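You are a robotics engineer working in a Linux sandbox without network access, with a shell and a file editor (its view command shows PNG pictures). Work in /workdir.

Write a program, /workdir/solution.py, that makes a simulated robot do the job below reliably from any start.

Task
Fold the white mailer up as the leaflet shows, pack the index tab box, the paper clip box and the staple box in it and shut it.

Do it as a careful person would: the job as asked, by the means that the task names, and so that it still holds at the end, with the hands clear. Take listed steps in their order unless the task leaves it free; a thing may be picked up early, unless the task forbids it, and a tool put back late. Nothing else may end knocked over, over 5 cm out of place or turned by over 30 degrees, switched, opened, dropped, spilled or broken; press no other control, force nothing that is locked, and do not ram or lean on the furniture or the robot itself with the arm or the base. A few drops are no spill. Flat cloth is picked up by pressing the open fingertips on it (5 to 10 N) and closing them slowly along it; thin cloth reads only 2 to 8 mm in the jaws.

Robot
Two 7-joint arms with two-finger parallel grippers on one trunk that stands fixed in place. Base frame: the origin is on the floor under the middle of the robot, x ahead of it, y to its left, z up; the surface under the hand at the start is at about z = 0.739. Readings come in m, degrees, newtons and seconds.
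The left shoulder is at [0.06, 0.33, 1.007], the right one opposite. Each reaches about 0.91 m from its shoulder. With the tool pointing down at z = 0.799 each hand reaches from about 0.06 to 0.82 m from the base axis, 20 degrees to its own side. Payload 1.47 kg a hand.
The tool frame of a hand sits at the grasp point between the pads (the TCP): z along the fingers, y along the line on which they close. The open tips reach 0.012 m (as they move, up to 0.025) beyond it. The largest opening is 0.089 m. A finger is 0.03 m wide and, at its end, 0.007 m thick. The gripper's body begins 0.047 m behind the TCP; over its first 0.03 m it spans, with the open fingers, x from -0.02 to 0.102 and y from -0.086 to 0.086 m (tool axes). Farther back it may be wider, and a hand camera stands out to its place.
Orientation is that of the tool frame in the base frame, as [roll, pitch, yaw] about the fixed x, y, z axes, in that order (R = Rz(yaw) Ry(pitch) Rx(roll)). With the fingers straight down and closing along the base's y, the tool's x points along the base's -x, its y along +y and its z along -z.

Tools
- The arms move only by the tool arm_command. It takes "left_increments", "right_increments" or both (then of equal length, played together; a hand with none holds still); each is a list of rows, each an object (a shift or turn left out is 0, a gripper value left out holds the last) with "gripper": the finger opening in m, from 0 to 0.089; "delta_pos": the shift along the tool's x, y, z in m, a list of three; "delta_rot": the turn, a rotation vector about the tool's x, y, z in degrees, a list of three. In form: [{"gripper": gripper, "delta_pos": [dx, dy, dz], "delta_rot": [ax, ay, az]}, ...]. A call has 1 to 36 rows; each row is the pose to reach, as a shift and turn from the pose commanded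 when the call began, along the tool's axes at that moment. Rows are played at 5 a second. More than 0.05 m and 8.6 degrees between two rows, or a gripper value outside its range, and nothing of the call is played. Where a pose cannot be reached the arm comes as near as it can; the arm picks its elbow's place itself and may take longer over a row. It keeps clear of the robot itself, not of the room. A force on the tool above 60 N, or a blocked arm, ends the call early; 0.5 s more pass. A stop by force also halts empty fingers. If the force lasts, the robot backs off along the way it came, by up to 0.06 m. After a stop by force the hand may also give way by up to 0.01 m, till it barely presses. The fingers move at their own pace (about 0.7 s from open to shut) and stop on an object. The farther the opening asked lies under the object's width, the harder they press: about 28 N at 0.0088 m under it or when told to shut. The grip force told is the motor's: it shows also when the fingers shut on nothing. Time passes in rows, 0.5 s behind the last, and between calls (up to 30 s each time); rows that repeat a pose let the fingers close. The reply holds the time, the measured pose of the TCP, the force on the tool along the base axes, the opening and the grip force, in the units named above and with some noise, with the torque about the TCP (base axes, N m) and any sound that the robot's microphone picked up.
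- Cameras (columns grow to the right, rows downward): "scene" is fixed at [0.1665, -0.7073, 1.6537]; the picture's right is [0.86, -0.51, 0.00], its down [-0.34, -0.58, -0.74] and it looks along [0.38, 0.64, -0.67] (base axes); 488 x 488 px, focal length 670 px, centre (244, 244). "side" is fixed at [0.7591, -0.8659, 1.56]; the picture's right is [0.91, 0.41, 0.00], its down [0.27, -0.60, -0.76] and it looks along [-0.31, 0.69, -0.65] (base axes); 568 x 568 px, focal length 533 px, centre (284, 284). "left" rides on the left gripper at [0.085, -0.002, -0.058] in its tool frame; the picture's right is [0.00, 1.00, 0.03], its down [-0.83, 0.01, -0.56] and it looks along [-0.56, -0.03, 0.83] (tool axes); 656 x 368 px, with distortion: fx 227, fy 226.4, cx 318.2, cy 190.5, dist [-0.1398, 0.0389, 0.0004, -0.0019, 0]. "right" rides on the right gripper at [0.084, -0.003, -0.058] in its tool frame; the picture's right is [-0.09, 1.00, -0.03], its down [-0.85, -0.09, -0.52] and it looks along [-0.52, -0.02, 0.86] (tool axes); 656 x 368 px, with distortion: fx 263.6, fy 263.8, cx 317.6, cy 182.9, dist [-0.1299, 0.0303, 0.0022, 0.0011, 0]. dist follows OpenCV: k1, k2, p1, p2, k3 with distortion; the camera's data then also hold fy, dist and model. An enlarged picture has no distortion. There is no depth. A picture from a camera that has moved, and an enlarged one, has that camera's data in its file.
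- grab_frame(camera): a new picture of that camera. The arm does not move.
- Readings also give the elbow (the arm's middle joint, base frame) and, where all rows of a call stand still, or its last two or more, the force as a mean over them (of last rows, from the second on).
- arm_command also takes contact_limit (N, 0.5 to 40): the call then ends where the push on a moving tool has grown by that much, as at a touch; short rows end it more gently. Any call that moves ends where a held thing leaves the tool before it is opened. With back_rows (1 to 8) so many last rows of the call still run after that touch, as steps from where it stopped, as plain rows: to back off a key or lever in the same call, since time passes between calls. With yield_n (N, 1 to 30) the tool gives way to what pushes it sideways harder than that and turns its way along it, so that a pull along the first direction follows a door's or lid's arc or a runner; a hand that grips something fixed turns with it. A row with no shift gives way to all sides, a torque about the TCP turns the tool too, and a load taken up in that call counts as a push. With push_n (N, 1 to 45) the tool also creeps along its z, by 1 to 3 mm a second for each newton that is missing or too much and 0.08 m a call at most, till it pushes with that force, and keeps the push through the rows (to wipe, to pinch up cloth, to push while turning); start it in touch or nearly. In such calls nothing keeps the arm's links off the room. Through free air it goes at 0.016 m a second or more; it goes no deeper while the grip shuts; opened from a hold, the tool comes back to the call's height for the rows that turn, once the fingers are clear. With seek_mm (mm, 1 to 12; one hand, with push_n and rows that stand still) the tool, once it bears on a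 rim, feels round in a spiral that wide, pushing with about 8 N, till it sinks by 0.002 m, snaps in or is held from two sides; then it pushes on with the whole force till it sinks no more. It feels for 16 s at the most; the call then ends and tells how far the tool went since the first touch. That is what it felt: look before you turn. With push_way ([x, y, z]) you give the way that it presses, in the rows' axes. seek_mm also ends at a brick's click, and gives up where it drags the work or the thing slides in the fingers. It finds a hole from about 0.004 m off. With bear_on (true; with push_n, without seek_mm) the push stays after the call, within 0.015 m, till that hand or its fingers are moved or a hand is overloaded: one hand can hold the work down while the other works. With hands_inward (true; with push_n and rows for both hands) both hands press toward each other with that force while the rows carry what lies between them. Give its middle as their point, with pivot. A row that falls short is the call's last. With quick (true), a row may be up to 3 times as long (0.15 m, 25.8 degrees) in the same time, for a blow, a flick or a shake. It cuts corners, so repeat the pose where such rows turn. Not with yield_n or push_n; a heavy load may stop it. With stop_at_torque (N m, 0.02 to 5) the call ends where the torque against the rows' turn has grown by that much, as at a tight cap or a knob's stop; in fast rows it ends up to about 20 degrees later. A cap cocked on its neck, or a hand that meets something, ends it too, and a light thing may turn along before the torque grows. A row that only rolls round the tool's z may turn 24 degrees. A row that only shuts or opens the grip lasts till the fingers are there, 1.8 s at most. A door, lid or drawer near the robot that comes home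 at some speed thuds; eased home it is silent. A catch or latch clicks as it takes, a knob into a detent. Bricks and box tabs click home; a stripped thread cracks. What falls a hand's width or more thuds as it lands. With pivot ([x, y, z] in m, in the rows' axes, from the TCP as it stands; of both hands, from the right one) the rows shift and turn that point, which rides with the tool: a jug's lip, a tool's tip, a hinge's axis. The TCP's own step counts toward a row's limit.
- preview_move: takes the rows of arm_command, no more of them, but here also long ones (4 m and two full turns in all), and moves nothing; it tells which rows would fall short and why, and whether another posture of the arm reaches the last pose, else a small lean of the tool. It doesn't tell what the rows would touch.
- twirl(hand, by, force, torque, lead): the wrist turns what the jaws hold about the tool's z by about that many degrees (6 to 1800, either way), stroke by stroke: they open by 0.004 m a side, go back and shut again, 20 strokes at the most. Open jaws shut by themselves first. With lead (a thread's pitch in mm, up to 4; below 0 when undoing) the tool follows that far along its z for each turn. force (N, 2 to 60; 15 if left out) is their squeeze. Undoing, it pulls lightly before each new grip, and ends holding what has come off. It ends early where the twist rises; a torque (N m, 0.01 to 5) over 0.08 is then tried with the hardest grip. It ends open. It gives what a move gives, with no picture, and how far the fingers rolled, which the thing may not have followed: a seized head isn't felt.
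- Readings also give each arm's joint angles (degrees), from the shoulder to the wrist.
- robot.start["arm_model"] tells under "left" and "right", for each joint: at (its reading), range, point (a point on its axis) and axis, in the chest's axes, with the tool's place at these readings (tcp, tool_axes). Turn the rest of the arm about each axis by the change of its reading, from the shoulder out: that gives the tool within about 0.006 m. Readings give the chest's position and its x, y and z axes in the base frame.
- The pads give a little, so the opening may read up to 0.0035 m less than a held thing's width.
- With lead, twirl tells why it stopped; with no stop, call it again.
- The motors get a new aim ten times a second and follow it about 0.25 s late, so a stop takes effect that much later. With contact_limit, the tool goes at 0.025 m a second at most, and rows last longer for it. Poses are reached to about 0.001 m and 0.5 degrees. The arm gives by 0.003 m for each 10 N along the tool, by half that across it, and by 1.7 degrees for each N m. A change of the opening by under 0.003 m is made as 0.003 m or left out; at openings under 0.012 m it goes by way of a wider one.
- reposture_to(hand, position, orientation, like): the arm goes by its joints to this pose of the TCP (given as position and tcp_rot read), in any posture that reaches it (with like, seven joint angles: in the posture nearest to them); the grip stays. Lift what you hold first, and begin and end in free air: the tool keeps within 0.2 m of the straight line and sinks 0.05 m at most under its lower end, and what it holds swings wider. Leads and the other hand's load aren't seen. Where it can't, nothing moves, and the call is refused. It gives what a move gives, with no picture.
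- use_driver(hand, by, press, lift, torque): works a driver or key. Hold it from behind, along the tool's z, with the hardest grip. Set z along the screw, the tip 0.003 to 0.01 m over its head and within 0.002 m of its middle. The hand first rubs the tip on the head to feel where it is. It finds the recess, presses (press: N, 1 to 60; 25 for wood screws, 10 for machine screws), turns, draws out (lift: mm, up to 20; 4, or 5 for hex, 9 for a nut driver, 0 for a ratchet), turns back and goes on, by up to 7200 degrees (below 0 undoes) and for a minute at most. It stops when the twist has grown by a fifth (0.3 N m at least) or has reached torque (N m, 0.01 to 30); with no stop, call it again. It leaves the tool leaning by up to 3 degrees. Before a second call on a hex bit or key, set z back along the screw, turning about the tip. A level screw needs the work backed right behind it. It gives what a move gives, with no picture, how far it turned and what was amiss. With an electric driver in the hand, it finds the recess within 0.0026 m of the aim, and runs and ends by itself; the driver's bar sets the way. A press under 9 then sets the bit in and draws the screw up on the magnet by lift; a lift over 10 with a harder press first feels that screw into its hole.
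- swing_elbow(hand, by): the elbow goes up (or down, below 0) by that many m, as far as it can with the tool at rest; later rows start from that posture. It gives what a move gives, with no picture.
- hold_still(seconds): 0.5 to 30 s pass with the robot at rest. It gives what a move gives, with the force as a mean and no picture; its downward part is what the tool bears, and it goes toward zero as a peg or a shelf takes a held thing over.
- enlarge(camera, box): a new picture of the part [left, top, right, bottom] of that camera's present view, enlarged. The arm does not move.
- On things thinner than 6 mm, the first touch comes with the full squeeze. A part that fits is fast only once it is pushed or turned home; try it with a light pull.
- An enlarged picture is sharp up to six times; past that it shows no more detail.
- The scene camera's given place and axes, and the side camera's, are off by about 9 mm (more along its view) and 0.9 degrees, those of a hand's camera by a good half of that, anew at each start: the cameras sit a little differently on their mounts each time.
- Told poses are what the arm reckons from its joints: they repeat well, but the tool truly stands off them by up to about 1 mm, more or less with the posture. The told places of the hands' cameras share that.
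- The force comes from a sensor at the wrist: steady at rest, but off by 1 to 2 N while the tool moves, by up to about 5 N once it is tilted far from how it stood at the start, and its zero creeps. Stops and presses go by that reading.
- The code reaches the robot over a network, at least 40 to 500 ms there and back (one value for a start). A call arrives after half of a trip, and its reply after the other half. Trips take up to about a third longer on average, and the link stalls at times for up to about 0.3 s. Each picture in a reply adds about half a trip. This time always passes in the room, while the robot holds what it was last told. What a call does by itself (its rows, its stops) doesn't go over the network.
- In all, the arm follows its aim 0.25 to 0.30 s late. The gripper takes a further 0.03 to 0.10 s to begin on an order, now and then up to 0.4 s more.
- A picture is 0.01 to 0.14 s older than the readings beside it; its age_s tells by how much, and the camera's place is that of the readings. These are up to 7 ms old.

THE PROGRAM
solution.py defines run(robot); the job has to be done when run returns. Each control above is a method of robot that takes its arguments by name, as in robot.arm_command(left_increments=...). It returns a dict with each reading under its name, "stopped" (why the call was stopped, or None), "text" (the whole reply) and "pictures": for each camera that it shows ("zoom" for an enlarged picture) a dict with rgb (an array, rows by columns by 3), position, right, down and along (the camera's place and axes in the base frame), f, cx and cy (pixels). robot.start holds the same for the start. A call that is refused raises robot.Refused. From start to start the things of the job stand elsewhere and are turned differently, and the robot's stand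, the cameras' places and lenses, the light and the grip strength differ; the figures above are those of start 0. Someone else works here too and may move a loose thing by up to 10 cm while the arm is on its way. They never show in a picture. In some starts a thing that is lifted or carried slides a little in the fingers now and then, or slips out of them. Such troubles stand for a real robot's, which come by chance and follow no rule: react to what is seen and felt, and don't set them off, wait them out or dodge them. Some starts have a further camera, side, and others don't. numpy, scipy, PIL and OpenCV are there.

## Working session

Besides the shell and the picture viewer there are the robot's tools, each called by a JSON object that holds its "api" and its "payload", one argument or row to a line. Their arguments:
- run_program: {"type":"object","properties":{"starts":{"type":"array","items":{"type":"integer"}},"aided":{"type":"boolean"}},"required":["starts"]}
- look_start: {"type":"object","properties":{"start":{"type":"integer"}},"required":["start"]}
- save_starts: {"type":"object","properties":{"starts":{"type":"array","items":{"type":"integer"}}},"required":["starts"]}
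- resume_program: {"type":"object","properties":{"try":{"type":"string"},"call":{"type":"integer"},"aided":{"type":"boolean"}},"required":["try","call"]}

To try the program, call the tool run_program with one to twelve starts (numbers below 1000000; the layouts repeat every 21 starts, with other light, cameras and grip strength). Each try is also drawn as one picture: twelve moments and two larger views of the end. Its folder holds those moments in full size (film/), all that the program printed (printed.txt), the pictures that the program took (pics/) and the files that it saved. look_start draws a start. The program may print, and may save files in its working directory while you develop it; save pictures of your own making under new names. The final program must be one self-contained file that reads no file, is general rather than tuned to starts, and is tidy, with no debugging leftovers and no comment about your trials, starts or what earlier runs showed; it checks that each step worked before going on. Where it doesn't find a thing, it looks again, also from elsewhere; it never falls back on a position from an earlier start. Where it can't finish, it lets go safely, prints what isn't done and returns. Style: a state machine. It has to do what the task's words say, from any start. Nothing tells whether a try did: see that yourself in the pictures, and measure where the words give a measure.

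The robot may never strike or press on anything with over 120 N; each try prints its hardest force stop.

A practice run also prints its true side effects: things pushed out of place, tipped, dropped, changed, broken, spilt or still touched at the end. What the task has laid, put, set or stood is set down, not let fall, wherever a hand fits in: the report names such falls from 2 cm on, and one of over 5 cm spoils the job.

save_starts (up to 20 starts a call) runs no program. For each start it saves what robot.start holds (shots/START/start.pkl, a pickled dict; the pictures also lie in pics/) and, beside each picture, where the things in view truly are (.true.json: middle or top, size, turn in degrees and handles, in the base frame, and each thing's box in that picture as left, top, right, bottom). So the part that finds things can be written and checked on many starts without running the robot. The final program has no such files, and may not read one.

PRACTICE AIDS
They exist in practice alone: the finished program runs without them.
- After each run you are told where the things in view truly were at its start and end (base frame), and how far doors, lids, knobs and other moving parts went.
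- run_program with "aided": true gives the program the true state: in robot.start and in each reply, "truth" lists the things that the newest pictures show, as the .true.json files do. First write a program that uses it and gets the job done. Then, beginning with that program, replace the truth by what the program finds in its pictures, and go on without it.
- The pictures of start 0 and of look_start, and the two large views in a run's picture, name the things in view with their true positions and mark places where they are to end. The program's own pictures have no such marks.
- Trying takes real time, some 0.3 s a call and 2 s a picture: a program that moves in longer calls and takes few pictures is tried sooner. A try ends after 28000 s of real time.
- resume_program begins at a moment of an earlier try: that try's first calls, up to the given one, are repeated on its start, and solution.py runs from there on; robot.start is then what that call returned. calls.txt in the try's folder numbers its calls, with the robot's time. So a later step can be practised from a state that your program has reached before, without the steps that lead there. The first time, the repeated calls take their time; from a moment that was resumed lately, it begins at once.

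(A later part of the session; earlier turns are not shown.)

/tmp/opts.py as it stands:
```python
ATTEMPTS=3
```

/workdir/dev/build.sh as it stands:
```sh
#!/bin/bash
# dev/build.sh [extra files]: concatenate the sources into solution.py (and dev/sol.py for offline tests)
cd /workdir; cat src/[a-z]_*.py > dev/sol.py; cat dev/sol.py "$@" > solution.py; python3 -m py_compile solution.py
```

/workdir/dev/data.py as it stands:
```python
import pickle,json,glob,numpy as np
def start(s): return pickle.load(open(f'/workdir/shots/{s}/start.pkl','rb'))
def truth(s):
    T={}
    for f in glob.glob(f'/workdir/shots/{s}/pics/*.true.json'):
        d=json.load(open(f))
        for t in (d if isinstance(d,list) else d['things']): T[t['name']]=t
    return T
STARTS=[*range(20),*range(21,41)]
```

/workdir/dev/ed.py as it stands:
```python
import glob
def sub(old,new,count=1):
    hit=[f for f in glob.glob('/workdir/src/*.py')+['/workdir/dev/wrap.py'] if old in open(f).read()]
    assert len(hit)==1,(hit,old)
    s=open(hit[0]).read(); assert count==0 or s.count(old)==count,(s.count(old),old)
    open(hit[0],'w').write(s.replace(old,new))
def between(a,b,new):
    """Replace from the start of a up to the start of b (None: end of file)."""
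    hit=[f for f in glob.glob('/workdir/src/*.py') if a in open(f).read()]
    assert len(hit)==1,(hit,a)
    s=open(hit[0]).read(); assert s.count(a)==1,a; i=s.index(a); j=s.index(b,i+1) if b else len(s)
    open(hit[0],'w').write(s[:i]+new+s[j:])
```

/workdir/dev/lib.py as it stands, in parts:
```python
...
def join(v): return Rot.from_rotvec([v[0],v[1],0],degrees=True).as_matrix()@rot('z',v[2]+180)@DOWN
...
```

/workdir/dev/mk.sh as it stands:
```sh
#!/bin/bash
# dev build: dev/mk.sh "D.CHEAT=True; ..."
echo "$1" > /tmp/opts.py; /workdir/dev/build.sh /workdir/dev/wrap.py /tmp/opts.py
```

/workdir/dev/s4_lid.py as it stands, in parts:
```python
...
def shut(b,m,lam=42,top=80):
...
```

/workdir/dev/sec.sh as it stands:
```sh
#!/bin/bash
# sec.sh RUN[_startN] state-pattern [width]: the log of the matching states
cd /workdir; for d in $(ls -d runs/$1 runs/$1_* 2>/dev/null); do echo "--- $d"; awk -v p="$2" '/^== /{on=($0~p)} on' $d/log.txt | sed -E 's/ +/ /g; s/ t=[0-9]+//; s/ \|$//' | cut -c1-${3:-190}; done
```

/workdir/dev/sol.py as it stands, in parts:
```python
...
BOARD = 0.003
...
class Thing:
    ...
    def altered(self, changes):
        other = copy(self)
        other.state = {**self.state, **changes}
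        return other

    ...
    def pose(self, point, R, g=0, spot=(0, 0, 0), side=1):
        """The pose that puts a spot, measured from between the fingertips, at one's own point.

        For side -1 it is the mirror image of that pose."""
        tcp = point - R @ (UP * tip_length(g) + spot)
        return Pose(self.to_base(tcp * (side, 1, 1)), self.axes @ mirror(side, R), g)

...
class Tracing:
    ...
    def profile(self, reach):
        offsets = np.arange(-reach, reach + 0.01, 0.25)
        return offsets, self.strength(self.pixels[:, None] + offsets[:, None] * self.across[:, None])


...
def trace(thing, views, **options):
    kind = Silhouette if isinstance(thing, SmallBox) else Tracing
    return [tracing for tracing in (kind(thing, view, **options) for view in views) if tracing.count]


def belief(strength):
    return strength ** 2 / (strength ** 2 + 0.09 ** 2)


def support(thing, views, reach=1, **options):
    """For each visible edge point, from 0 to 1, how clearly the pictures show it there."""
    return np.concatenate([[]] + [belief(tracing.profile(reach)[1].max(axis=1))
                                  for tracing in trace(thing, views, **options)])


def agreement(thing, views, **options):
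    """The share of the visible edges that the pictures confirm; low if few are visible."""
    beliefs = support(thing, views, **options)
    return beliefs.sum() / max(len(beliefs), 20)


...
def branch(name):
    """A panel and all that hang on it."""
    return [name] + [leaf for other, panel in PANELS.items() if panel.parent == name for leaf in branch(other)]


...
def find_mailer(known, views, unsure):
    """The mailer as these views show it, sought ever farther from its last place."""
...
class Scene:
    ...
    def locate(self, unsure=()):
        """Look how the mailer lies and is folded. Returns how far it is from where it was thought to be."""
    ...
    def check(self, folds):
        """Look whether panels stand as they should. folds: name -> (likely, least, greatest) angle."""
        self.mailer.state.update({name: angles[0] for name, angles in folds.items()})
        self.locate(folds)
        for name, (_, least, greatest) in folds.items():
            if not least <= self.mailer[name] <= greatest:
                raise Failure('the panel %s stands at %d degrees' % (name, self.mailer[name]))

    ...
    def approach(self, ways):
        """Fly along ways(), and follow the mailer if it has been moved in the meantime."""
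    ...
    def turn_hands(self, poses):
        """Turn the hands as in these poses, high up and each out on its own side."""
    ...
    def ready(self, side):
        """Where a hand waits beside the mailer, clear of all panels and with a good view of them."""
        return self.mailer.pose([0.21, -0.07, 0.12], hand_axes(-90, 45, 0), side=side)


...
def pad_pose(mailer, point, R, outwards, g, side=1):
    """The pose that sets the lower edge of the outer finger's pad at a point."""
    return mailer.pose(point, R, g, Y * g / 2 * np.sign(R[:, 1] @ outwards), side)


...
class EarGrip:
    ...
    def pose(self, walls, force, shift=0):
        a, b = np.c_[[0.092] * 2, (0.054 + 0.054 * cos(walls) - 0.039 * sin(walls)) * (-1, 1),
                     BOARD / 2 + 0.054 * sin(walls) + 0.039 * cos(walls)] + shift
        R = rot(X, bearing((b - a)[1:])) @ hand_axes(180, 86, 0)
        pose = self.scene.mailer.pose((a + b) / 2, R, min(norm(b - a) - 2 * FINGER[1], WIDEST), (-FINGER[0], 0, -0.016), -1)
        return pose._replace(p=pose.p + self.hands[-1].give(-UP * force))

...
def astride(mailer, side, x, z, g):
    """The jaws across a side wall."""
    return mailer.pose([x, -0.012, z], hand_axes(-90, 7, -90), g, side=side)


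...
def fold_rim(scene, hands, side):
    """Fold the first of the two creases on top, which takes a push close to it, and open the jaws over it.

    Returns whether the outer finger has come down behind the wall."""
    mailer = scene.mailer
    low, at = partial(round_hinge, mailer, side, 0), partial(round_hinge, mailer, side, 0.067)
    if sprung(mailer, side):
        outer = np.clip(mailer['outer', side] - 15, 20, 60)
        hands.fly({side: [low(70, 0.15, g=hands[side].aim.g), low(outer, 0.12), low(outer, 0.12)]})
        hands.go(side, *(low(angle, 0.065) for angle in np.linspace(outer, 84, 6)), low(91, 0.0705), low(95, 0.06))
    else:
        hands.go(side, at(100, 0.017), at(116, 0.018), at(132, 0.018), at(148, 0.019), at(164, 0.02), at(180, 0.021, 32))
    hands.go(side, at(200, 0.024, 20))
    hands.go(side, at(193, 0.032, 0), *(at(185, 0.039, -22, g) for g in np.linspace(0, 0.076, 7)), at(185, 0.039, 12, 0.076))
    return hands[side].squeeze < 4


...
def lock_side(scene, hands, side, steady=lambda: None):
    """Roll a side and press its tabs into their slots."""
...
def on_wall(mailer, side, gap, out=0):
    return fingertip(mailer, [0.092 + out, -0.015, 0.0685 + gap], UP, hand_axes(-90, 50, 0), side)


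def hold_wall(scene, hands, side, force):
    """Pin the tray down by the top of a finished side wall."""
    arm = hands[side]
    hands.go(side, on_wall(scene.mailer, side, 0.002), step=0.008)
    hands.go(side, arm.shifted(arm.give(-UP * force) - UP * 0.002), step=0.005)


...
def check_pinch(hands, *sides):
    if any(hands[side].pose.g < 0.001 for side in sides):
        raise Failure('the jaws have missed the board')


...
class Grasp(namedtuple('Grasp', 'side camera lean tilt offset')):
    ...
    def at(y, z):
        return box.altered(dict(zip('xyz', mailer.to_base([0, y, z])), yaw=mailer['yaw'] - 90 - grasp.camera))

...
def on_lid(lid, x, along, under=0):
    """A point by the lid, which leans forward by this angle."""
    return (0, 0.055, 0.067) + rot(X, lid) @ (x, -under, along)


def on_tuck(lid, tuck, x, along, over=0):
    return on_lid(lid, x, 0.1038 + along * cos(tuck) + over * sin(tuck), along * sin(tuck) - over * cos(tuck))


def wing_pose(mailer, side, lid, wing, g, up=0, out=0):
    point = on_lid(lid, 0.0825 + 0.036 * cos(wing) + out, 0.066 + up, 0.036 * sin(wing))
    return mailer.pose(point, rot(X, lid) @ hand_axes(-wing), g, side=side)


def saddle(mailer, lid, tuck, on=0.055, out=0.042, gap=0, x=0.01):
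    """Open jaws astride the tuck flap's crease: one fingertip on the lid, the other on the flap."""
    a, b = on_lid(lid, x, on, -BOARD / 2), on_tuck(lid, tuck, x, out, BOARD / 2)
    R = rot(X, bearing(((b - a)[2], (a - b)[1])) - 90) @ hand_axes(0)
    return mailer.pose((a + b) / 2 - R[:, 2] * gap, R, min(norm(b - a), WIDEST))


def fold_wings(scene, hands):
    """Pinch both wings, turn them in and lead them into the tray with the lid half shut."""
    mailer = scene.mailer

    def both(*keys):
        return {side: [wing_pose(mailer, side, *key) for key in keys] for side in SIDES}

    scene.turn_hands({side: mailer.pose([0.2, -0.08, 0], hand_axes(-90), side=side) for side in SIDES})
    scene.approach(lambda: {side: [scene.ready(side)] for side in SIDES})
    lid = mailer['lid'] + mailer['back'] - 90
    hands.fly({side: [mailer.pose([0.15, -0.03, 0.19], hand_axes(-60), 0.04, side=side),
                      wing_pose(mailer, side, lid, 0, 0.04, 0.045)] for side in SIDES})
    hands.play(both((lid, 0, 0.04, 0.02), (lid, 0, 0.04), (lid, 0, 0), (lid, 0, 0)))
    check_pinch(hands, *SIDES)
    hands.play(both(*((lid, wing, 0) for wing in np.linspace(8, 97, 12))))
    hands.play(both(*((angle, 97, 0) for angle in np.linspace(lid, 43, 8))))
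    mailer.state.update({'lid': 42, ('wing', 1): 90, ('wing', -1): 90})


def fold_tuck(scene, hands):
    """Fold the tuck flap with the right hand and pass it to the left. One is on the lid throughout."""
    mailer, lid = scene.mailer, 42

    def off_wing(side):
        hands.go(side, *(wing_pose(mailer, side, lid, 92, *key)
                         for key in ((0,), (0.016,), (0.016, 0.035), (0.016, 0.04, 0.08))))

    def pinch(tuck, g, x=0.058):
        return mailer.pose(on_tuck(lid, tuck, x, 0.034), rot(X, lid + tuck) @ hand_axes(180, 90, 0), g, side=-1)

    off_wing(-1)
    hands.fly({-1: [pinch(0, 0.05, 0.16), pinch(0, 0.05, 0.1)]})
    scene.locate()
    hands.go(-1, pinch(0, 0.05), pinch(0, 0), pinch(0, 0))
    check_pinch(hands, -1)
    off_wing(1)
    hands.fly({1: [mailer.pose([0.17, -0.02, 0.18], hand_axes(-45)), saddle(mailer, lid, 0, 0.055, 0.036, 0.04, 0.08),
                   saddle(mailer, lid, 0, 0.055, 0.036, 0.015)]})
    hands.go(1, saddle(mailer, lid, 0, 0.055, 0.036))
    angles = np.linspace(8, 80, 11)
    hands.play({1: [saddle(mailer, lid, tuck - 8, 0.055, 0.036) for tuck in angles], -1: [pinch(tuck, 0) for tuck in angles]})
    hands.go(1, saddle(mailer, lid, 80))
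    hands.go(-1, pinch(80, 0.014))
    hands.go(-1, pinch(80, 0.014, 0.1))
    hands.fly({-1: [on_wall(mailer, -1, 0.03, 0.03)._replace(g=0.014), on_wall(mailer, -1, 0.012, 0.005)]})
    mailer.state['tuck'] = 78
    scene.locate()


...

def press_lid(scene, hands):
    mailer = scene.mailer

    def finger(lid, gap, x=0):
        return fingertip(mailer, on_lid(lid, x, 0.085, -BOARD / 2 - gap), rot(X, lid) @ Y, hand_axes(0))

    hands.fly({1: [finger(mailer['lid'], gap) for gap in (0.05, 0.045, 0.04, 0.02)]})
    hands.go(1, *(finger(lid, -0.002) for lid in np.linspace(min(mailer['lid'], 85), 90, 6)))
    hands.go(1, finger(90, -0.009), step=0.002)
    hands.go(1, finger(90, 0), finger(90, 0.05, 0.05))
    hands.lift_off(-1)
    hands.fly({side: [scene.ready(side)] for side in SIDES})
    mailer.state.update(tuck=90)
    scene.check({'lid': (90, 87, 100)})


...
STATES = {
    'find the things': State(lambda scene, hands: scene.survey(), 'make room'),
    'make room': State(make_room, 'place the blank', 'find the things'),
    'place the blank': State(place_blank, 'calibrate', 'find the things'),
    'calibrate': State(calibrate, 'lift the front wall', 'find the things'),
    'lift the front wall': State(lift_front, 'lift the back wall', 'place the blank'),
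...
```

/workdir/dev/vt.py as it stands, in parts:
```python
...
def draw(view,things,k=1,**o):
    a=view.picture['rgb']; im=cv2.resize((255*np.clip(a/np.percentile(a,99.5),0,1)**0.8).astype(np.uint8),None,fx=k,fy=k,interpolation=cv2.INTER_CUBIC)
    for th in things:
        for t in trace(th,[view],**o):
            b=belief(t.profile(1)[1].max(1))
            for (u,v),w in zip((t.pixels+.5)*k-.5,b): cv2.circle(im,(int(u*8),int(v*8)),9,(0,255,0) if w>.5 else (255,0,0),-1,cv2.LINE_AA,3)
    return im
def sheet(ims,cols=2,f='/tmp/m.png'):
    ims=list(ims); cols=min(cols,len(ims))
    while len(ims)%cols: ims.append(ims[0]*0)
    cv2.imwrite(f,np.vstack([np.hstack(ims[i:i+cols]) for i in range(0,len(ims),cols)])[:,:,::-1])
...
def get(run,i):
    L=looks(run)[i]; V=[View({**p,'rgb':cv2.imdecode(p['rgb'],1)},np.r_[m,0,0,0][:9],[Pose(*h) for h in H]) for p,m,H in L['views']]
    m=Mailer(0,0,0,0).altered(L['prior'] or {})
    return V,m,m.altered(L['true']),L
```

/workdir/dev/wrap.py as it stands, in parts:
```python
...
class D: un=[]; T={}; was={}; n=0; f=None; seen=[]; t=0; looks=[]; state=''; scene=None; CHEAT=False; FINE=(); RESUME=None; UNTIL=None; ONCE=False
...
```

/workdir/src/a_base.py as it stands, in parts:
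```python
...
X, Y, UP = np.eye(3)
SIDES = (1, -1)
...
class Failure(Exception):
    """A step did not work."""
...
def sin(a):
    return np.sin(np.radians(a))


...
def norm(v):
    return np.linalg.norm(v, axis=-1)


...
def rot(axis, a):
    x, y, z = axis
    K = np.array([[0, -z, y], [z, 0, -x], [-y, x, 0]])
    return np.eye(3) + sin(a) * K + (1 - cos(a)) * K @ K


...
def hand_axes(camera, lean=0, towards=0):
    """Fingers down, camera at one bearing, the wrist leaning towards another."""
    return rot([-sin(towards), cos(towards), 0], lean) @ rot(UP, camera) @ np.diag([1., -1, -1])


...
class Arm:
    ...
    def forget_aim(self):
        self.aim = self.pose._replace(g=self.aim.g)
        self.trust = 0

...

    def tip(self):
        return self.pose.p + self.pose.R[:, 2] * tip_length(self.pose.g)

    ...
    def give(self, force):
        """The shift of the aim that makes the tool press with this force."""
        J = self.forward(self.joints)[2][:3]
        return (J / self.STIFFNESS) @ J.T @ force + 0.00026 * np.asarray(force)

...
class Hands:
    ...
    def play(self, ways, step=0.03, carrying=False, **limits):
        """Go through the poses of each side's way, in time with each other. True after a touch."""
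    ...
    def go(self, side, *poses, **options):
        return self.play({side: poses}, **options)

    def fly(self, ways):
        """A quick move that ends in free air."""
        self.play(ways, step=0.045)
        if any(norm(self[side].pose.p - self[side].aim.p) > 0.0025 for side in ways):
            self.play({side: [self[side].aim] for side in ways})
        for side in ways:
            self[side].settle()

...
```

```bash
cd /workdir && cat > /tmp/e.py <<'E'
from ed import *
between('def fold_wings','def press_lid','''def fold_wings(scene, hands):
    """Pinch both wings, turn them in and lead them into the tray with the lid half shut."""
    mailer = scene.mailer

    def both(*keys):
        return {side: [wing_pose(mailer, side, lid, max(wing, mailer['wing', side]), *more) for lid, wing, *more in keys]
                for side in SIDES}

    scene.turn_hands({side: mailer.pose([0.2, -0.08, 0], hand_axes(-90), side=side) for side in SIDES})
    scene.approach(lambda: {side: [scene.ready(side)] for side in SIDES})
    start = mailer['lid'] + mailer['back'] - 90
    if start > 36:
        return
    hands.fly({side: [mailer.pose([0.15, -0.03, 0.19], hand_axes(-60), 0.04, side=side), *way]
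               for side, way in both((start, 0, 0.04, 0.045)).items()})
    hands.play(both((start, 0, 0.04, 0.02), (start, 0, 0.04), (start, 0, 0), (start, 0, 0)))
    check_pinch(hands, *SIDES)
    hands.play(both(*((start, wing, 0) for wing in np.linspace(8, 97, 12))))
    hands.play(both(*((lid, 97, 0) for lid in np.linspace(start, 43, 8))))
    mailer.state.update({'lid': 42, ('wing', 1): 90, ('wing', -1): 90})
    fold_tuck(scene, hands)


def fold_tuck(scene, hands):
    """Fold the tuck flap with the right hand and pass it to the left. One is on the lid throughout."""
    mailer, lid, start = scene.mailer, 42, max(scene.mailer['tuck'], 0)

    def off_wing(side):
        hands.go(side, *(wing_pose(mailer, side, lid, 92, *key)
                         for key in ((0,), (0.016,), (0.016, 0.035), (0.016, 0.04, 0.08))))

    def pinch(tuck, g, x=0.058):
        return mailer.pose(on_tuck(lid, tuck, x, 0.034), rot(X, lid + tuck) @ hand_axes(180, 90, 0), g, side=-1)

    off_wing(-1)
    g = 0.05 - 0.03 * sin(start)
    hands.fly({-1: [pinch(start, g, 0.16), pinch(start, g, 0.1)]})
    scene.locate()
    hands.go(-1, pinch(start, g), pinch(start, 0), pinch(start, 0))
    check_pinch(hands, -1)
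    off_wing(1)
    astride_crease = partial(saddle, mailer, lid, out=0.036)
    hands.fly({1: [mailer.pose([0.17, -0.02, 0.18], hand_axes(-45)), astride_crease(start, gap=0.04, x=0.08),
                   astride_crease(start, gap=0.015)]})
    hands.go(1, astride_crease(start))
    angles = np.linspace(start + 8, 80, 11)
    hands.play({1: [astride_crease(tuck - 8) for tuck in angles], -1: [pinch(tuck, 0) for tuck in angles]})
    hands.go(1, saddle(mailer, lid, 80))
    hands.go(-1, pinch(80, 0.014))
    hands.go(-1, pinch(80, 0.014, 0.1))
    hands.fly({-1: [on_wall(mailer, -1, 0.03, 0.03)._replace(g=0.014)]})
    mailer.state['tuck'] = 72


def tuck_in(scene, hands):
    """Lead the tuck flap in behind the front wall, and the lid on till it stays down."""
    mailer = scene.mailer

    def on_top(lid, gap=0):
        return pad_pose(mailer, on_lid(lid, 0.01, 0.06, -BOARD / 2) + UP * gap, hand_axes(0, 20, -90), Y, 0.07)

    scene.approach(lambda: {-1: [on_wall(mailer, -1, 0.012, 0.005)]})
    hold_wall(scene, hands, -1, 32)
    for _ in range(4):
        _, y, z = on_tuck(mailer['lid'], mailer['tuck'], 0, 0.06)
        if y > -0.062 and z < 0.06:
            return
        if norm(hands[1].aim.p - saddle(mailer, 42, 80).p) > 0.025:
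            hands.fly({1: [saddle(mailer, mailer['lid'], mailer['tuck'], gap=gap) for gap in (0.06, 0.02)]})
        hands.go(1, *(saddle(mailer, *key) for key in ((44, 88), (46, 96), (48, 104), (50, 111))), step=0.012)
        mailer.state.update(lid=48, tuck=110)
        scene.locate()
        hands.go(1, *(saddle(mailer, *key) for key in (
            (50, 111), (54, 112, 0.057), (58, 112, 0.059, 0.04), (62, 111, 0.06, 0.037), (68, 107, 0.06, 0.031))),
            *map(on_top, (72, 77, 82, 86)))
        hands.fly({1: [on_top(86, 0.025), on_top(86, 0.09)]})
        mailer.state.update(lid=76, tuck=100)
        scene.locate(('lid', 'tuck'))
    raise Failure('it stays outside the front wall')


''')
sub("""    mailer.state.update({'lid': 42, ('wing', 1): 90, ('wing', -1): 90})
    fold_tuck(scene, hands)
""","""    mailer.state.update({'lid': 42, ('wing', 1): 90, ('wing', -1): 90})
""")
sub("""    off_wing(-1)
    g = 0.05""","""    if not hands[1].pinches():
        return
    off_wing(-1)
    g = 0.05""")
sub("    if any(hands[side].pose.g < 0.001 for side in sides):","    if not all(hands[side].pinches() for side in sides):")
sub("    def tip(self):","""    def pinches(self):
        return self.aim.g == 0 and self.pose.g > 0.001

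    def tip(self):""")
E
dev/py /tmp/e.py; dev/mk.sh "D.RESUME=('086_start107','fold the wings')"
```

```text
(no output)
```

{"api": "resume_program", "payload": {
  "try": "086_start107",
  "call": 489,
  "aided": true
}}

```text
start 107: the program ran to its end; ended at 737 s after 49 calls; force stops 0; side effects: none; picture: runs/087_start107/film.png
truly, at the start (base frame, m): white mailer middle [0.675, 0.019, 0.75], turned 116.0 degrees; index tab box middle [0.771, -0.277, 0.757], turned -175.0 degrees; white mailer inside top [0.672, 0.018, 0.752], turned 116.0 degrees; paper clip box middle [0.654, 0.344, 0.758], turned 121.0 degrees; staple box middle [0.622, -0.222, 0.757], turned -146.0 degrees; white mailer right lid wing middle [0.475, 0.039, 0.75], turned to 0.0 degrees (shut 90.0, open 0.0); white mailer right back ear middle [0.549, 0.084, 0.75], turned to 0.0 degrees (shut 90.0, open 0.0); white mailer right inner wall middle [0.588, 0.196, 0.75], turned to 0.0 degrees (shut 90.0, open 0.0); white mailer tuck flap middle [0.449, -0.092, 0.75], turned to -0.0 degrees (shut 90.0, open 0.0); white mailer right wall top middle [0.604, 0.165, 0.75], turned to 0.0 degrees (shut 90.0, open 0.0); white mailer right outer wall middle [0.62, 0.132, 0.75], turned to -0.0 degrees (shut 90.0, open 0.0); white mailer left lid wing middle [0.568, -0.151, 0.75], turned to 0.0 degrees (shut 90.0, open 0.0); white mailer lid middle [0.522, -0.056, 0.75], turned to -0.0 degrees (shut 90.0, open 0.0); white mailer back wall middle [0.598, -0.019, 0.75], turned to -0.0 degrees (shut 90.0, open 0.0); white mailer left back ear middle [0.649, -0.12, 0.75], turned to 0.0 degrees (shut 90.0, open 0.0); white mailer right front ear middle [0.701, 0.159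, 0.75], turned to -0.0 degrees (shut 90.0, open 0.0)
truly, at the end (base frame, m): white mailer middle [0.431, 0.001, 0.75], turned 89.0 degrees; index tab box middle [0.425, 0.0, 0.76], turned 179.0 degrees; white mailer inside top [0.427, 0.001, 0.752], turned 89.0 degrees; paper clip box middle [0.425, 0.001, 0.776], turned 179.0 degrees; staple box middle [0.429, 0.001, 0.792], turned 179.0 degrees; white mailer left wall top middle [0.43, -0.09, 0.815], turned to 93.3 degrees (shut 90.0, open 0.0); white mailer right wall top middle [0.432, 0.091, 0.815], turned to 92.4 degrees (shut 90.0, open 0.0); white mailer left front ear middle [0.461, -0.09, 0.782], turned to 89.5 degrees (shut 90.0, open 0.0); white mailer right front ear middle [0.463, 0.09, 0.782], turned to 89.5 degrees (shut 90.0, open 0.0); white mailer left outer wall middle [0.43, -0.093, 0.783], turned to 89.6 degrees (shut 90.0, open 0.0); white mailer right outer wall middle [0.433, 0.094, 0.783], turned to 89.6 degrees (shut 90.0, open 0.0); white mailer left inner wall middle [0.43, -0.086, 0.783], turned to 86.1 degrees (shut 90.0, open 0.0); white mailer left lid wing middle [0.429, -0.082, 0.789], turned to 89.0 degrees (shut 90.0, open 0.0); white mailer right inner wall middle [0.432, 0.087, 0.783], turned to 86.9 degrees (shut 90.0, open 0.0); white mailer right lid wing middle [0.431, 0.083, 0.789], turned to 89.1 degrees (shut 90.0, open 0.0); white mailer left back ear middle [0.401, -0.089, 0.781], turned to 89.5 degrees (shut 90.0, open 0.0)
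truly, parts that move: white mailer right lid wing turns from 90 (shut) to 0 (open) degrees: 0 at the start, 0 to 96.7 on the way, 89.1 at the end; white mailer right back ear turns from 90 (shut) to 0 (open) degrees: 0 at the start, -8.4 to 172 on the way, 89.5 at the end; white mailer right inner wall turns from 90 (shut) to 0 (open) degrees: 0 at the start, 0 to 109.8 on the way, 86.9 at the end; white mailer tuck flap turns from 90 (shut) to 0 (open) degrees: -0 at the start, -0.2 to 107.2 on the way, 88.2 at the end; white mailer right wall top turns from 90 (shut) to 0 (open) degrees: 0 at the start, 0 to 98.8 on the way, 92.4 at the end; white mailer right outer wall turns from 90 (shut) to 0 (open) degrees: -0 at the start, -0.1 to 90.4 on the way, 89.6 at the end; white mailer left lid wing turns from 90 (shut) to 0 (open) degrees: 0 at the start, 0 to 96.9 on the way, 89 at the end; white mailer lid turns from 90 (shut) to 0 (open) degrees: -0 at the start, -0 to 91.4 on the way, 91.4 at the end
The mailer is folded, packed and shut.
```

```bash
cd /workdir && dev/sec.sh 087 'tuck the|press' 150 | sed -E 's/ (ind|pap|sta)\([^)]*\)?//g';  dev/mk.sh "D.RESUME=('086_start142','lock the other side'); D.UNTIL='place the tray'; ATTEMPTS=2"
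```

```text
--- runs/087_start107
== tuck the flap in call 515
#516 approach R(-93.8 -14.5 84.9) F(1 0 1) | lid=49
 look2 0.72 err(-0.4 -0.0 0.0) w-=100/88
#519 approach R(-93.5 -15.5 84.9) F(1 -1 1) | tuck=54
 look3 0.72 err(0.5 0.3 0.0) lid=53/49 w+=93/88 w-=96/88
#522 hold_wall R(-88.4 -14.9 74.3) F(0 0 1)
#523 hold_wall R(-88.6 -13.9 69.2) F(1 1 27)
#524 tuck_in L(10.7 -13.2 99.7) F(2 -3 4) o55.2/2 | x=431 tuck=107 lid=52
 look4 0.79 err(0.0 0.9 -0.8) w-=95/88
#527 tuck_in L(9.2 -36.9 61.6) F(0 -1 4) o70.8/1 | tuck=97 lid=81
#528 tuck_in L(10.8 -37.8 151.2) F(-0 0 0) o70.4
 look5 0.81 err(0.3 0.7 -0.2) lid=95/81 tuck=82/97 w+=94/89 w-=95/89
== press the lid home call 530
#531 press_lid L(-0.3 -35.5 81.4) F(-0 -0 0)
#532 press_lid L(0.1 -29.7 67.1) F(-0 1 2) | tuck=91 lid=89
#533 press_lid L(0.2 -29.5 63.2) F(1 3 9) | tuck=88 lid=91
#534 press_lid L(49.1 -30.2 118.1) F(-0 0 -0)
#535 lift_off R(-88.8 -13.7 99.1) F(1 0 1) |
#536 press_lid L(210.3 -70.6 119.8) F(0 0 0) R(-210.0 -69.7 119.2) F(1 -0 1)
 look6 0.86 err(0.1 -1.0 0.5) w+=94/89 w-=95/89
 check lid=94/91
```

{"api": "resume_program", "payload": {
  "try": "086_start142",
  "call": 332,
  "aided": true
}}

```text
start 142: the program ran to its end; ended at 535 s after 44 calls; force stops 0; side effects: none; picture: runs/088_start142/film.png
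truly, at the start (base frame, m): white mailer middle [0.547, 0.064, 0.747], turned 75.0 degrees; index tab box middle [0.861, -0.062, 0.754], turned -39.0 degrees; white mailer inside top [0.543, 0.065, 0.749], turned 75.0 degrees; paper clip box middle [0.587, 0.354, 0.754], turned 56.0 degrees; staple box middle [0.793, -0.363, 0.754], turned -168.0 degrees; white mailer left inner wall middle [0.495, -0.126, 0.747], turned to 0.0 degrees (shut 90.0, open 0.0); white mailer right lid wing middle [0.409, 0.211, 0.747], turned to 0.0 degrees (shut 90.0, open 0.0); white mailer right back ear middle [0.495, 0.196, 0.747], turned to 0.0 degrees (shut 90.0, open 0.0); white mailer left wall top middle [0.504, -0.092, 0.747], turned to 0.0 degrees (shut 90.0, open 0.0); white mailer left outer wall middle [0.514, -0.058, 0.747], turned to -0.0 degrees (shut 90.0, open 0.0); white mailer left back ear middle [0.435, -0.023, 0.747], turned to 0.0 degrees (shut 90.0, open 0.0); white mailer back wall middle [0.463, 0.087, 0.747], turned to -0.0 degrees (shut 90.0, open 0.0); white mailer lid middle [0.381, 0.109, 0.747], turned to -0.0 degrees (shut 90.0, open 0.0); white mailer right outer wall middle [0.58, 0.185, 0.747], turned to -0.0 degrees (shut 90.0, open 0.0); white mailer right wall top middle [0.59, 0.22, 0.747], turned to 0.0 degrees (shut 90.0, open 0.0); white mailer right inner wall middle [0.599, 0.254, 0.747], turned to 0.0 degrees (shut 90.0, open 0.0)
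truly, at the end (base frame, m): white mailer middle [0.531, -0.009, 0.747], turned 86.0 degrees; index tab box middle [0.701, -0.241, 0.754], turned -55.0 degrees; white mailer inside top [0.527, -0.009, 0.749], turned 86.0 degrees; paper clip box middle [0.611, 0.381, 0.754], turned 58.0 degrees; staple box middle [0.7, -0.38, 0.754], turned -170.0 degrees; white mailer left wall top middle [0.525, -0.099, 0.812], turned to 93.5 degrees (shut 90.0, open 0.0); white mailer right wall top middle [0.537, 0.081, 0.812], turned to 93.7 degrees (shut 90.0, open 0.0); white mailer right lid wing middle [0.491, 0.1, 0.864], turned to 1.4 degrees (shut 90.0, open 0.0); white mailer left lid wing middle [0.476, -0.111, 0.864], turned to 0.7 degrees (shut 90.0, open 0.0); white mailer left inner wall middle [0.525, -0.095, 0.78], turned to 85.9 degrees (shut 90.0, open 0.0); white mailer left outer wall middle [0.524, -0.102, 0.78], turned to 89.6 degrees (shut 90.0, open 0.0); white mailer left front ear middle [0.555, -0.101, 0.779], turned to 89.5 degrees (shut 90.0, open 0.0); white mailer right outer wall middle [0.538, 0.084, 0.78], turned to 89.6 degrees (shut 90.0, open 0.0); white mailer right inner wall middle [0.537, 0.077, 0.78], turned to 85.7 degrees (shut 90.0, open 0.0); white mailer right front ear middle [0.568, 0.079, 0.779], turned to 89.5 degrees (shut 90.0, open 0.0); white mailer left back ear middle [0.494, -0.097, 0.779], turned to 89.5 degrees (shut 90.0, open 0.0)
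truly, parts that move: white mailer left inner wall turns from 90 (shut) to 0 (open) degrees: 0 at the start, 0 to 110.2 on the way, 85.9 at the end; white mailer right lid wing turns from 90 (shut) to 0 (open) degrees: 0 at the start, 0 to 1.5 on the way, 1.4 at the end; white mailer right back ear turns from 90 (shut) to 0 (open) degrees: 0 at the start, -15.1 to 170.8 on the way, 89.5 at the end; white mailer left wall top turns from 90 (shut) to 0 (open) degrees: 0 at the start, 0 to 98.9 on the way, 93.5 at the end; white mailer left outer wall turns from 90 (shut) to 0 (open) degrees: -0 at the start, -0.1 to 90.4 on the way, 89.6 at the end; white mailer left back ear turns from 90 (shut) to 0 (open) degrees: 0 at the start, -15 to 170.9 on the way, 89.5 at the end; white mailer back wall turns from 90 (shut) to 0 (open) degrees: -0 at the start, -0 to 144.5 on the way, 87.9 at the end; white mailer lid turns from 90 (shut) to 0 (open) degrees: -0 at the start, -0 to 28 on the way, 8 at the end
```

```bash
cd /workdir && dev/sec.sh 088 'lock' 150 | grep -v -E 'feel_desk| pry ' | head -50
```

```text
--- runs/088_start142
== lock the other side call 332
#333 approach L(88.5 -15.3 86.2) F(-0 -0 -0) | x=531 y=-9 yaw=86 r+=94 i+=86 o+=90 fe+=90 be+=90 fe-=85 be-=83 ind(701 -241 754 y-55 t0) pap(611 381 7
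 look0 0.76 err(0.1 0.5 -0.1) 
#336 hold_wall L(88.3 -15.2 75.3) F(-0 -0 0)
#337 hold_wall L(88.6 -13.9 69.1) F(-1 0 29)
#338 spread_ears R(-115.2 0.0 27.9) F(-0 -1 0) o9.6
#339 spread_ears R(-150.4 0.3 70.5) F(1 -1 -0) o19.5 | be-=92
#340 approach R(-209.3 -24.9 22.9) F(0 0 0) o59.5 | fe-=92 front=88
 look1 0.70 err(0.3 2.3 -0.3) 
 look2 0.71 err(0.7 1.7 -0.2) fe-=86/92
 check i-=21/19
#359 raise_side R(-270.4 -13.7 32.0) F(0 -1 0) | back=88
#360 raise_side R(-94.8 -14.0 91.5) F(-0 -0 1) | r-=6 i-=27 o-=86
 look3 0.78 err(-0.1 0.4 -0.2) r-=11/5 i-=22/27
 check o-=85/86
#363 fold_rim R(-70.9 -14.7 69.7) F(0 -1 5) | r-=70 i-=35 o-=90
#364 fold_rim R(-69.2 -15.0 62.5) F(0 0 5) | r-=90 i-=31
#365 fold_rim R(-91.6 -14.1 56.1) F(0 -0 1) o75.6 | r-=78 fe-=89 be-=89 i-=33 o-=75
#366 roll_side R(-83.7 -15.3 26.8) F(-4 2 10) o24.5/5 | r-=99 fe-=91 i-=60 o-=90
#367 roll_side R(-79.8 -12.0 9.8) F(1 0 2) o34.1
#368 roll_side R(-92.3 -12.3 9.3) F(-3 -0 3) o9.3/27 | r-=70 i-=110
#369 roll_side R(-90.4 -12.0 9.4) F(0 -0 0) o13.3 | r-=77 i-=103
#370 roll_side R(-81.8 -11.9 84.1) F(0 -0 -0) o50.5
 look4 0.76 err(1.4 -0.5 0.1) be-=98/90 r-=91/77 i-=88/102 w-=-9/1
#373 lock_side R(-88.0 -12.2 72.7) F(0 -0 0)
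#374 lock_side R(-87.0 -11.3 67.6) F(0 1 28) heard: click, click | r-=94 i-=86
#375 lock_side R(-87.6 -12.4 85.7) F(0 0 0)
#376 lift_off L(88.5 -12.2 98.1) F(-0 -0 0)
```

```bash
cd /workdir && cat > /tmp/exp.py <<'E'
def _exp(scene,hands):
    side=-1; mailer=scene.mailer
    for s in SIDES: hands[s].forget_aim()
    hands[1].aim=hands[1].aim._replace(g=0,p=hands[1].aim.p-hands[1].give(hands[1].force))
    hands[-1].aim=hands[-1].aim._replace(g=.076,p=hands[-1].aim.p-hands[-1].give(hands[-1].force))
    mailer.state.update({('front ear',-1):90,('back ear',-1):90})
    hands.fly({side: [astride(mailer, side, 0.088, 0.14, 0.076)]})
    scene.check({('outer', side): (52, 10, 100), ('rim', side): (46, -30, 130), ('inner', side): (56, 10, 130)})
    lock_side(scene,hands,-1)
STATES['lock the other side']=STATES['lock the other side']._replace(action=_exp)
D.RESUME=('086_start142','lock the other side'); D.UNTIL='place the tray'; D.ONCE=True
E
dev/build.sh dev/wrap.py /tmp/exp.py; cat > /tmp/t.py <<'E'
from vt import *
V,m,t,L=get('087_start107',5)
m.locked=L['locked']
for a in range(70,101,3):
    g=t.altered(dict(lid=a,tuck=178-a)); b=support(g,V,1,only=branch('lid')); print(a,len(b),round((b-.55).sum(),1),round(agreement(g,V),2))
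sheet([draw(v,[f],1,only=branch('lid')) for f in (t,t.altered(dict(lid=95,tuck=82))) for v in V])
E
dev/py /tmp/t.py
```

```text
70 223 11.3 0.74
73 217 13.1 0.74
76 209 13.4 0.75
79 202 35.3 0.8
82 198 68.0 0.88
85 163 40.2 0.84
88 155 40.1 0.82
91 150 51.6 0.85
94 143 44.7 0.83
97 143 40.1 0.83
100 142 34.2 0.81
```

View /tmp/m.png

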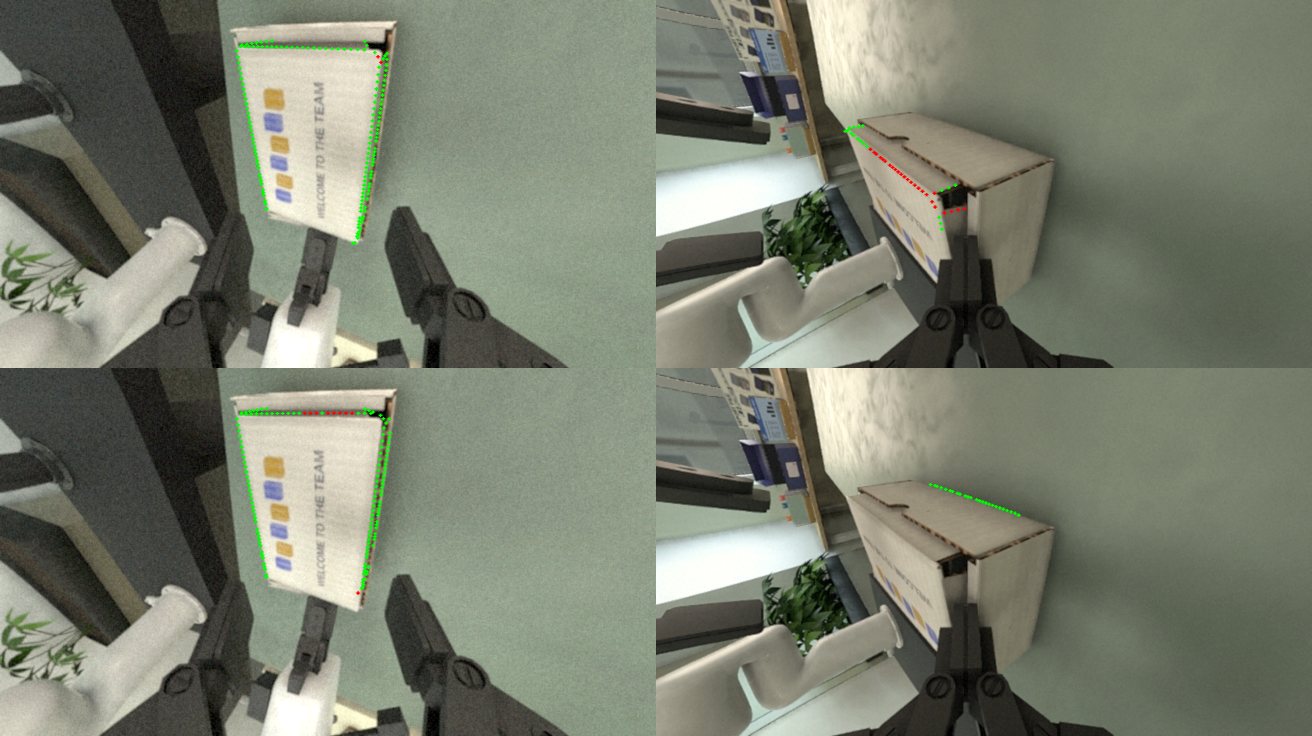

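{"api": "resume_program", "payload": {
  "try": "086_start142",
  "call": 385,
  "aided": true
}}

```text
start 142: the program ran to its end; ended at 594 s after 17 calls; force stops 0; side effects: starter box right side is still touched; starter box right roll is still touched; picture: runs/089_start142/film.png
truly, at the start (base frame, m): white mailer middle [0.547, 0.064, 0.747], turned 75.0 degrees; index tab box middle [0.861, -0.062, 0.754], turned -39.0 degrees; white mailer inside top [0.543, 0.065, 0.749], turned 75.0 degrees; paper clip box middle [0.587, 0.354, 0.754], turned 56.0 degrees; staple box middle [0.793, -0.363, 0.754], turned -168.0 degrees; white mailer left inner wall middle [0.495, -0.126, 0.747], turned to 0.0 degrees (shut 90.0, open 0.0); white mailer right lid wing middle [0.409, 0.211, 0.747], turned to 0.0 degrees (shut 90.0, open 0.0); white mailer right back ear middle [0.495, 0.196, 0.747], turned to 0.0 degrees (shut 90.0, open 0.0); white mailer left wall top middle [0.504, -0.092, 0.747], turned to 0.0 degrees (shut 90.0, open 0.0); white mailer left outer wall middle [0.514, -0.058, 0.747], turned to -0.0 degrees (shut 90.0, open 0.0); white mailer left back ear middle [0.435, -0.023, 0.747], turned to 0.0 degrees (shut 90.0, open 0.0); white mailer back wall middle [0.463, 0.087, 0.747], turned to -0.0 degrees (shut 90.0, open 0.0); white mailer lid middle [0.381, 0.109, 0.747], turned to -0.0 degrees (shut 90.0, open 0.0); white mailer right outer wall middle [0.58, 0.185, 0.747], turned to -0.0 degrees (shut 90.0, open 0.0); white mailer right wall top middle [0.59, 0.22, 0.747], turned to 0.0 degrees (shut 90.0, open 0.0); white mailer right inner wall middle [0.599, 0.254, 0.747], turned to 0.0 degrees (shut 90.0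, open 0.0)
truly, at the end (base frame, m): white mailer middle [0.531, -0.008, 0.747], turned 86.0 degrees; index tab box middle [0.701, -0.241, 0.754], turned -55.0 degrees; white mailer inside top [0.527, -0.008, 0.749], turned 86.0 degrees; paper clip box middle [0.611, 0.381, 0.754], turned 58.0 degrees; staple box middle [0.7, -0.38, 0.754], turned -170.0 degrees; white mailer right wall top middle [0.537, 0.081, 0.812], turned to 93.7 degrees (shut 90.0, open 0.0); white mailer left wall top middle [0.525, -0.098, 0.812], turned to 93.8 degrees (shut 90.0, open 0.0); white mailer right outer wall middle [0.537, 0.085, 0.78], turned to 90.4 degrees (shut 90.0, open 0.0); white mailer right front ear middle [0.567, 0.079, 0.779], turned to 91.0 degrees (shut 90.0, open 0.0); white mailer right inner wall middle [0.537, 0.078, 0.78], turned to 85.6 degrees (shut 90.0, open 0.0); white mailer left lid wing middle [0.475, -0.11, 0.864], turned to -1.3 degrees (shut 90.0, open 0.0); white mailer right lid wing middle [0.49, 0.101, 0.864], turned to 1.4 degrees (shut 90.0, open 0.0); white mailer left inner wall middle [0.525, -0.094, 0.78], turned to 85.6 degrees (shut 90.0, open 0.0); white mailer left outer wall middle [0.525, -0.101, 0.78], turned to 89.6 degrees (shut 90.0, open 0.0); white mailer left front ear middle [0.556, -0.1, 0.779], turned to 89.5 degrees (shut 90.0, open 0.0); white mailer left back ear middle [0.495, -0.096, 0.779], turned to 89.5 degrees (shut 90.0, open 0.0)
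truly, parts that move: white mailer left inner wall turns from 90 (shut) to 0 (open) degrees: 0 at the start, 0 to 108.9 on the way, 85.6 at the end; white mailer right lid wing turns from 90 (shut) to 0 (open) degrees: 0 at the start, 0 to 1.4 on the way, 1.4 at the end; white mailer right back ear turns from 90 (shut) to 0 (open) degrees: 0 at the start, 0 to 90 on the way, 90 at the end; white mailer left wall top turns from 90 (shut) to 0 (open) degrees: 0 at the start, 0 to 105.5 on the way, 93.8 at the end; white mailer left outer wall turns from 90 (shut) to 0 (open) degrees: -0 at the start, -0 to 91.1 on the way, 89.6 at the end; white mailer left back ear turns from 90 (shut) to 0 (open) degrees: 0 at the start, 0 to 114.1 on the way, 89.5 at the end; white mailer back wall turns from 90 (shut) to 0 (open) degrees: -0 at the start, -0 to 87.9 on the way, 87.9 at the end; white mailer lid turns from 90 (shut) to 0 (open) degrees: -0 at the start, -0 to 8.1 on the way, 8.1 at the end
```

```bash
cd /workdir && dev/sec.sh 089 'lock' 150 | head -50
```

```text
--- runs/089_start142
== lock the other side call 332
#333 _exp R(-88.9 -11.6 139.2) F(-0 -0 -0) o76.3 | x=533 y=-8 yaw=87 r+=94 i-=20 fe-=94 o+=90 fe+=90 i+=86 be-=93 o-=31 r-=58 be+=90 lid=8 ind(701 -24
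 look0 0.76 err(0.3 0.9 0.0) be-=99/93 o-=41/31 r-=22/58 i-=56/20
 check o-=41/31 r-=22/58 i-=56/20
#336 fold_rim R(-200.3 -13.5 52.6) F(0 -1 0) | o-=40 front=88
#337 fold_rim R(-96.8 -18.7 62.7) F(-13 0 4) | x=535 y=-6 i-=15 fe-=98 be-=98 o-=91 r-=43
#338 fold_rim R(-87.0 -21.9 62.0) F(-23 -1 6) | x=538 y=3 fe-=114 be-=114 r-=49
#339 fold_rim R(-91.4 -14.2 56.8) F(1 -1 1) o76.3/1 | x=531 y=-8 i-=33 fe-=90 be-=93 o-=74 r-=78
#340 roll_side R(-83.8 -16.8 24.4) F(-2 -1 6) o25.1/6 | i-=60 fe-=91 o-=90 r-=99
#341 roll_side R(-79.7 -12.3 8.3) F(0 0 1) o34.1 | be-=90
#342 roll_side R(-92.0 -12.0 9.2) F(-3 3 3) o9.6/15 | i-=109 fe-=90 r-=71
#343 roll_side R(-90.1 -12.8 8.5) F(-0 0 0) o13.6/1 | i-=100 r-=79
#344 roll_side R(-82.2 -12.1 82.5) F(-0 0 -0) o49.6
 look1 0.76 err(0.9 0.3 0.8) be-=98/90 r-=91/80 i-=89/99 w-=-7/-1
#347 lock_side R(-88.1 -12.1 71.8) F(0 0 -0) heard: click, click
#348 lock_side R(-87.7 -11.7 67.6) F(-0 3 29) | i-=86 r-=95
#349 lock_side R(-88.1 -12.3 85.6) F(0 0 -0)
```

```bash
cd /workdir && cat > /tmp/e.py <<'E'
from ed import *
sub("""low(91, 0.0705), low(95, 0.06))
    else:
        hands.go(side, at(100, 0.017), at(116, 0.018), at(132, 0.018), at(148, 0.019), at(164, 0.02), at(180, 0.021, 32))
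    hands.go(side, at(200, 0.024, 20))
""","""at(100, 0.007), at(152, 0.014))
    else:
        hands.go(side, at(100, 0.017), at(116, 0.018), at(132, 0.018), at(148, 0.019))
    hands.go(side, at(164, 0.02), at(180, 0.021, 32), at(200, 0.024, 20))
""")
E
dev/py /tmp/e.py; dev/build.sh; grep -n -E '^#28[3-7] |^== lock the o' runs/077_start9/log.txt | cut -c1-150; cat > /tmp/t.py <<'E'
from vt import *
for run,i in (('087_start107',5),('087_start107',6),('086_start107',70),('086_start136',-2),('086_start136',-1),('086_start144',-2),('086_start144',-1)):
    V,m,t,L=get(run,i)
    m.locked=L['locked']
    for pr in ((76,100),(80,98),(90,90)):
        f=find_mailer(m.altered(dict(lid=pr[0],tuck=pr[1])),V,('lid','tuck')); print(run,i,pr,'%.0f/%.0f %.0f/%.0f'%(f['lid'],t['lid'],f['tuck'],t['tuck']),end=' | ')
    print(); print('   ',' '.join('%d:%.2f'%(a,agreement(f.altered(dict(lid=a,tuck=179-a)),V)) for a in range(61,93,3)), 'back',m['back'],t['back'])
E
dev/py /tmp/t.py
```

```text
50:== lock the other side call 234 t=385
98:#283 t=467 lock_side R(-97.4 -12.7 66.9) F(-2 3 8)  | r-=62 i-=61 o-=39
99:#284 t=470 lock_side R(-96.4 -12.9 65.8) F(-8 9 43)  | fe-=95 be-=95
100:#285 t=471 lock_side R(-99.7 -12.2 77.5) F(0 -0 0)  | r-=56 i-=55 o-=41 fe-=93
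087_start107 5 (76, 100) 95/81 82/97 | 087_start107 5 (80, 98) 85/81 127/97 | 087_start107 5 (90, 90) 95/81 82/97 | 
    61:0.58 64:0.63 67:0.62 70:0.65 73:0.70 76:0.72 79:0.72 82:0.74 85:0.80 88:0.80 91:0.79 back 89 91.0
087_start107 6 (76, 100) 94/91 82/88 | 087_start107 6 (80, 98) 94/91 82/88 | 087_start107 6 (90, 90) 94/91 82/88 | 
    61:0.60 64:0.72 67:0.70 70:0.71 73:0.68 76:0.70 79:0.72 82:0.66 85:0.68 88:0.70 91:0.77 back 89 91.2
086_start107 70 (76, 100) 96/46 80/71 | 086_start107 70 (80, 98) 50/46 68/71 | 086_start107 70 (90, 90) 96/46 81/71 | 
    61:0.49 64:0.49 67:0.48 70:0.50 73:0.50 76:0.51 79:0.51 82:0.52 85:0.51 88:0.52 91:0.52 back 89 91.2
086_start136 -2 (76, 100) 59/57 103/106 | 086_start136 -2 (80, 98) 59/57 103/106 | 086_start136 -2 (90, 90) 95/57 83/106 | 
    61:0.61 64:0.63 67:0.63 70:0.64 73:0.65 76:0.67 79:0.69 82:0.69 85:0.70 88:0.70 91:0.67 back 89 91.2
086_start136 -1 (76, 100) 94/91 131/88 | 086_start136 -1 (80, 98) 94/91 98/88 | 086_start136 -1 (90, 90) 94/91 81/88 | 
    61:0.63 64:0.71 67:0.69 70:0.67 73:0.66 76:0.68 79:0.70 82:0.65 85:0.68 88:0.70 91:0.76 back 89 91.2
086_start144 -2 (76, 100) 61/58 103/106 | 086_start144 -2 (80, 98) 61/58 102/106 | 086_start144 -2 (90, 90) 95/58 86/106 | 
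    61:0.62 64:0.64 67:0.62 70:0.62 73:0.64 76:0.65 79:0.67 82:0.71 85:0.67 88:0.67 91:0.65 back 89 91.2
086_start144 -1 (76, 100) 94/91 82/88 | 086_start144 -1 (80, 98) 94/91 82/88 | 086_start144 -1 (90, 90) 94/91 82/88 | 
    61:0.61 64:0.69 67:0.66 70:0.68 73:0.66 76:0.66 79:0.68 82:0.65 85:0.66 88:0.68 91:0.72 back 89 91.2
```

```bash
cd /workdir && cat > /tmp/t.py <<'E'
from vt import *
cases=[('087_start107',5),('087_start107',6),('086_start107',70)]+[('086_start%d'%s,i) for s in (110,136,137,144) for i in (-2,-1)]
def sc(g,V,reach):
    b=np.concatenate([[]]+[belief(t.profile(reach)[1].max(axis=1))[t.points[:,2]>g['z']+.073] for t in trace(g,V,only=branch('lid'))])
    return (b-.62).sum(),len(b)
for run,i in cases:
    V,m,t,L=get(run,i)
    m.state['back']=91
    t0=time.time()
    G=[(a,b) for a in range(30,93,2) for b in ((70,) if a<52 else (round(180-a-np.degrees(np.arcsin((106-103.8*sin(a+1))/59.7))-1),))]
    S=sorted([(*sc(m.altered(dict(lid=a,tuck=b)),V,1.5),a,b) for a,b in G])[::-1]
    print(run,i,'true %.0f %.0f'%(t['lid'],t['tuck']),' | '.join('%.0f n%d %d,%d'%s for s in S[:4]),'%.1fs'%(time.time()-t0))
E
dev/py /tmp/t.py
```

```text
087_start107 5 true 81 97 18 n91 82,94 | 11 n84 84,93 | 1 n68 86,91 | 0 n0 92,85 0.2s
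087_start107 6 true 91 88 0 n0 92,85 | 0 n0 90,87 | 0 n0 88,89 | -5 n105 66,103 0.2s
086_start107 70 true 46 71 17 n178 46,70 | 0 n0 92,85 | 0 n0 90,87 | 0 n0 88,89 0.2s
086_start110 -2 true 60 106 6 n72 86,91 | 0 n0 92,85 | 0 n0 90,87 | 0 n0 88,89 0.2s
086_start110 -1 true 91 88 0 n0 92,85 | 0 n0 90,87 | 0 n0 88,89 | -12 n132 56,104 0.2s
086_start136 -2 true 57 106 25 n160 58,104 | 3 n154 60,104 | 0 n0 92,85 | 0 n0 90,87 0.2s
086_start136 -1 true 91 88 0 n0 92,85 | 0 n0 90,87 | 0 n0 88,89 | -12 n37 86,91 0.2s
086_start137 -2 true 60 106 10 n145 62,104 | 0 n71 86,91 | 0 n0 92,85 | 0 n0 90,87 0.2s
086_start137 -1 true 91 88 0 n0 92,85 | 0 n0 90,87 | 0 n0 88,89 | -0 n107 66,103 0.2s
086_start144 -2 true 58 106 17 n159 60,104 | 0 n0 92,85 | 0 n0 90,87 | 0 n0 88,89 0.2s
086_start144 -1 true 91 88 0 n0 92,85 | 0 n0 90,87 | 0 n0 88,89 | -14 n108 68,102 0.2s
```

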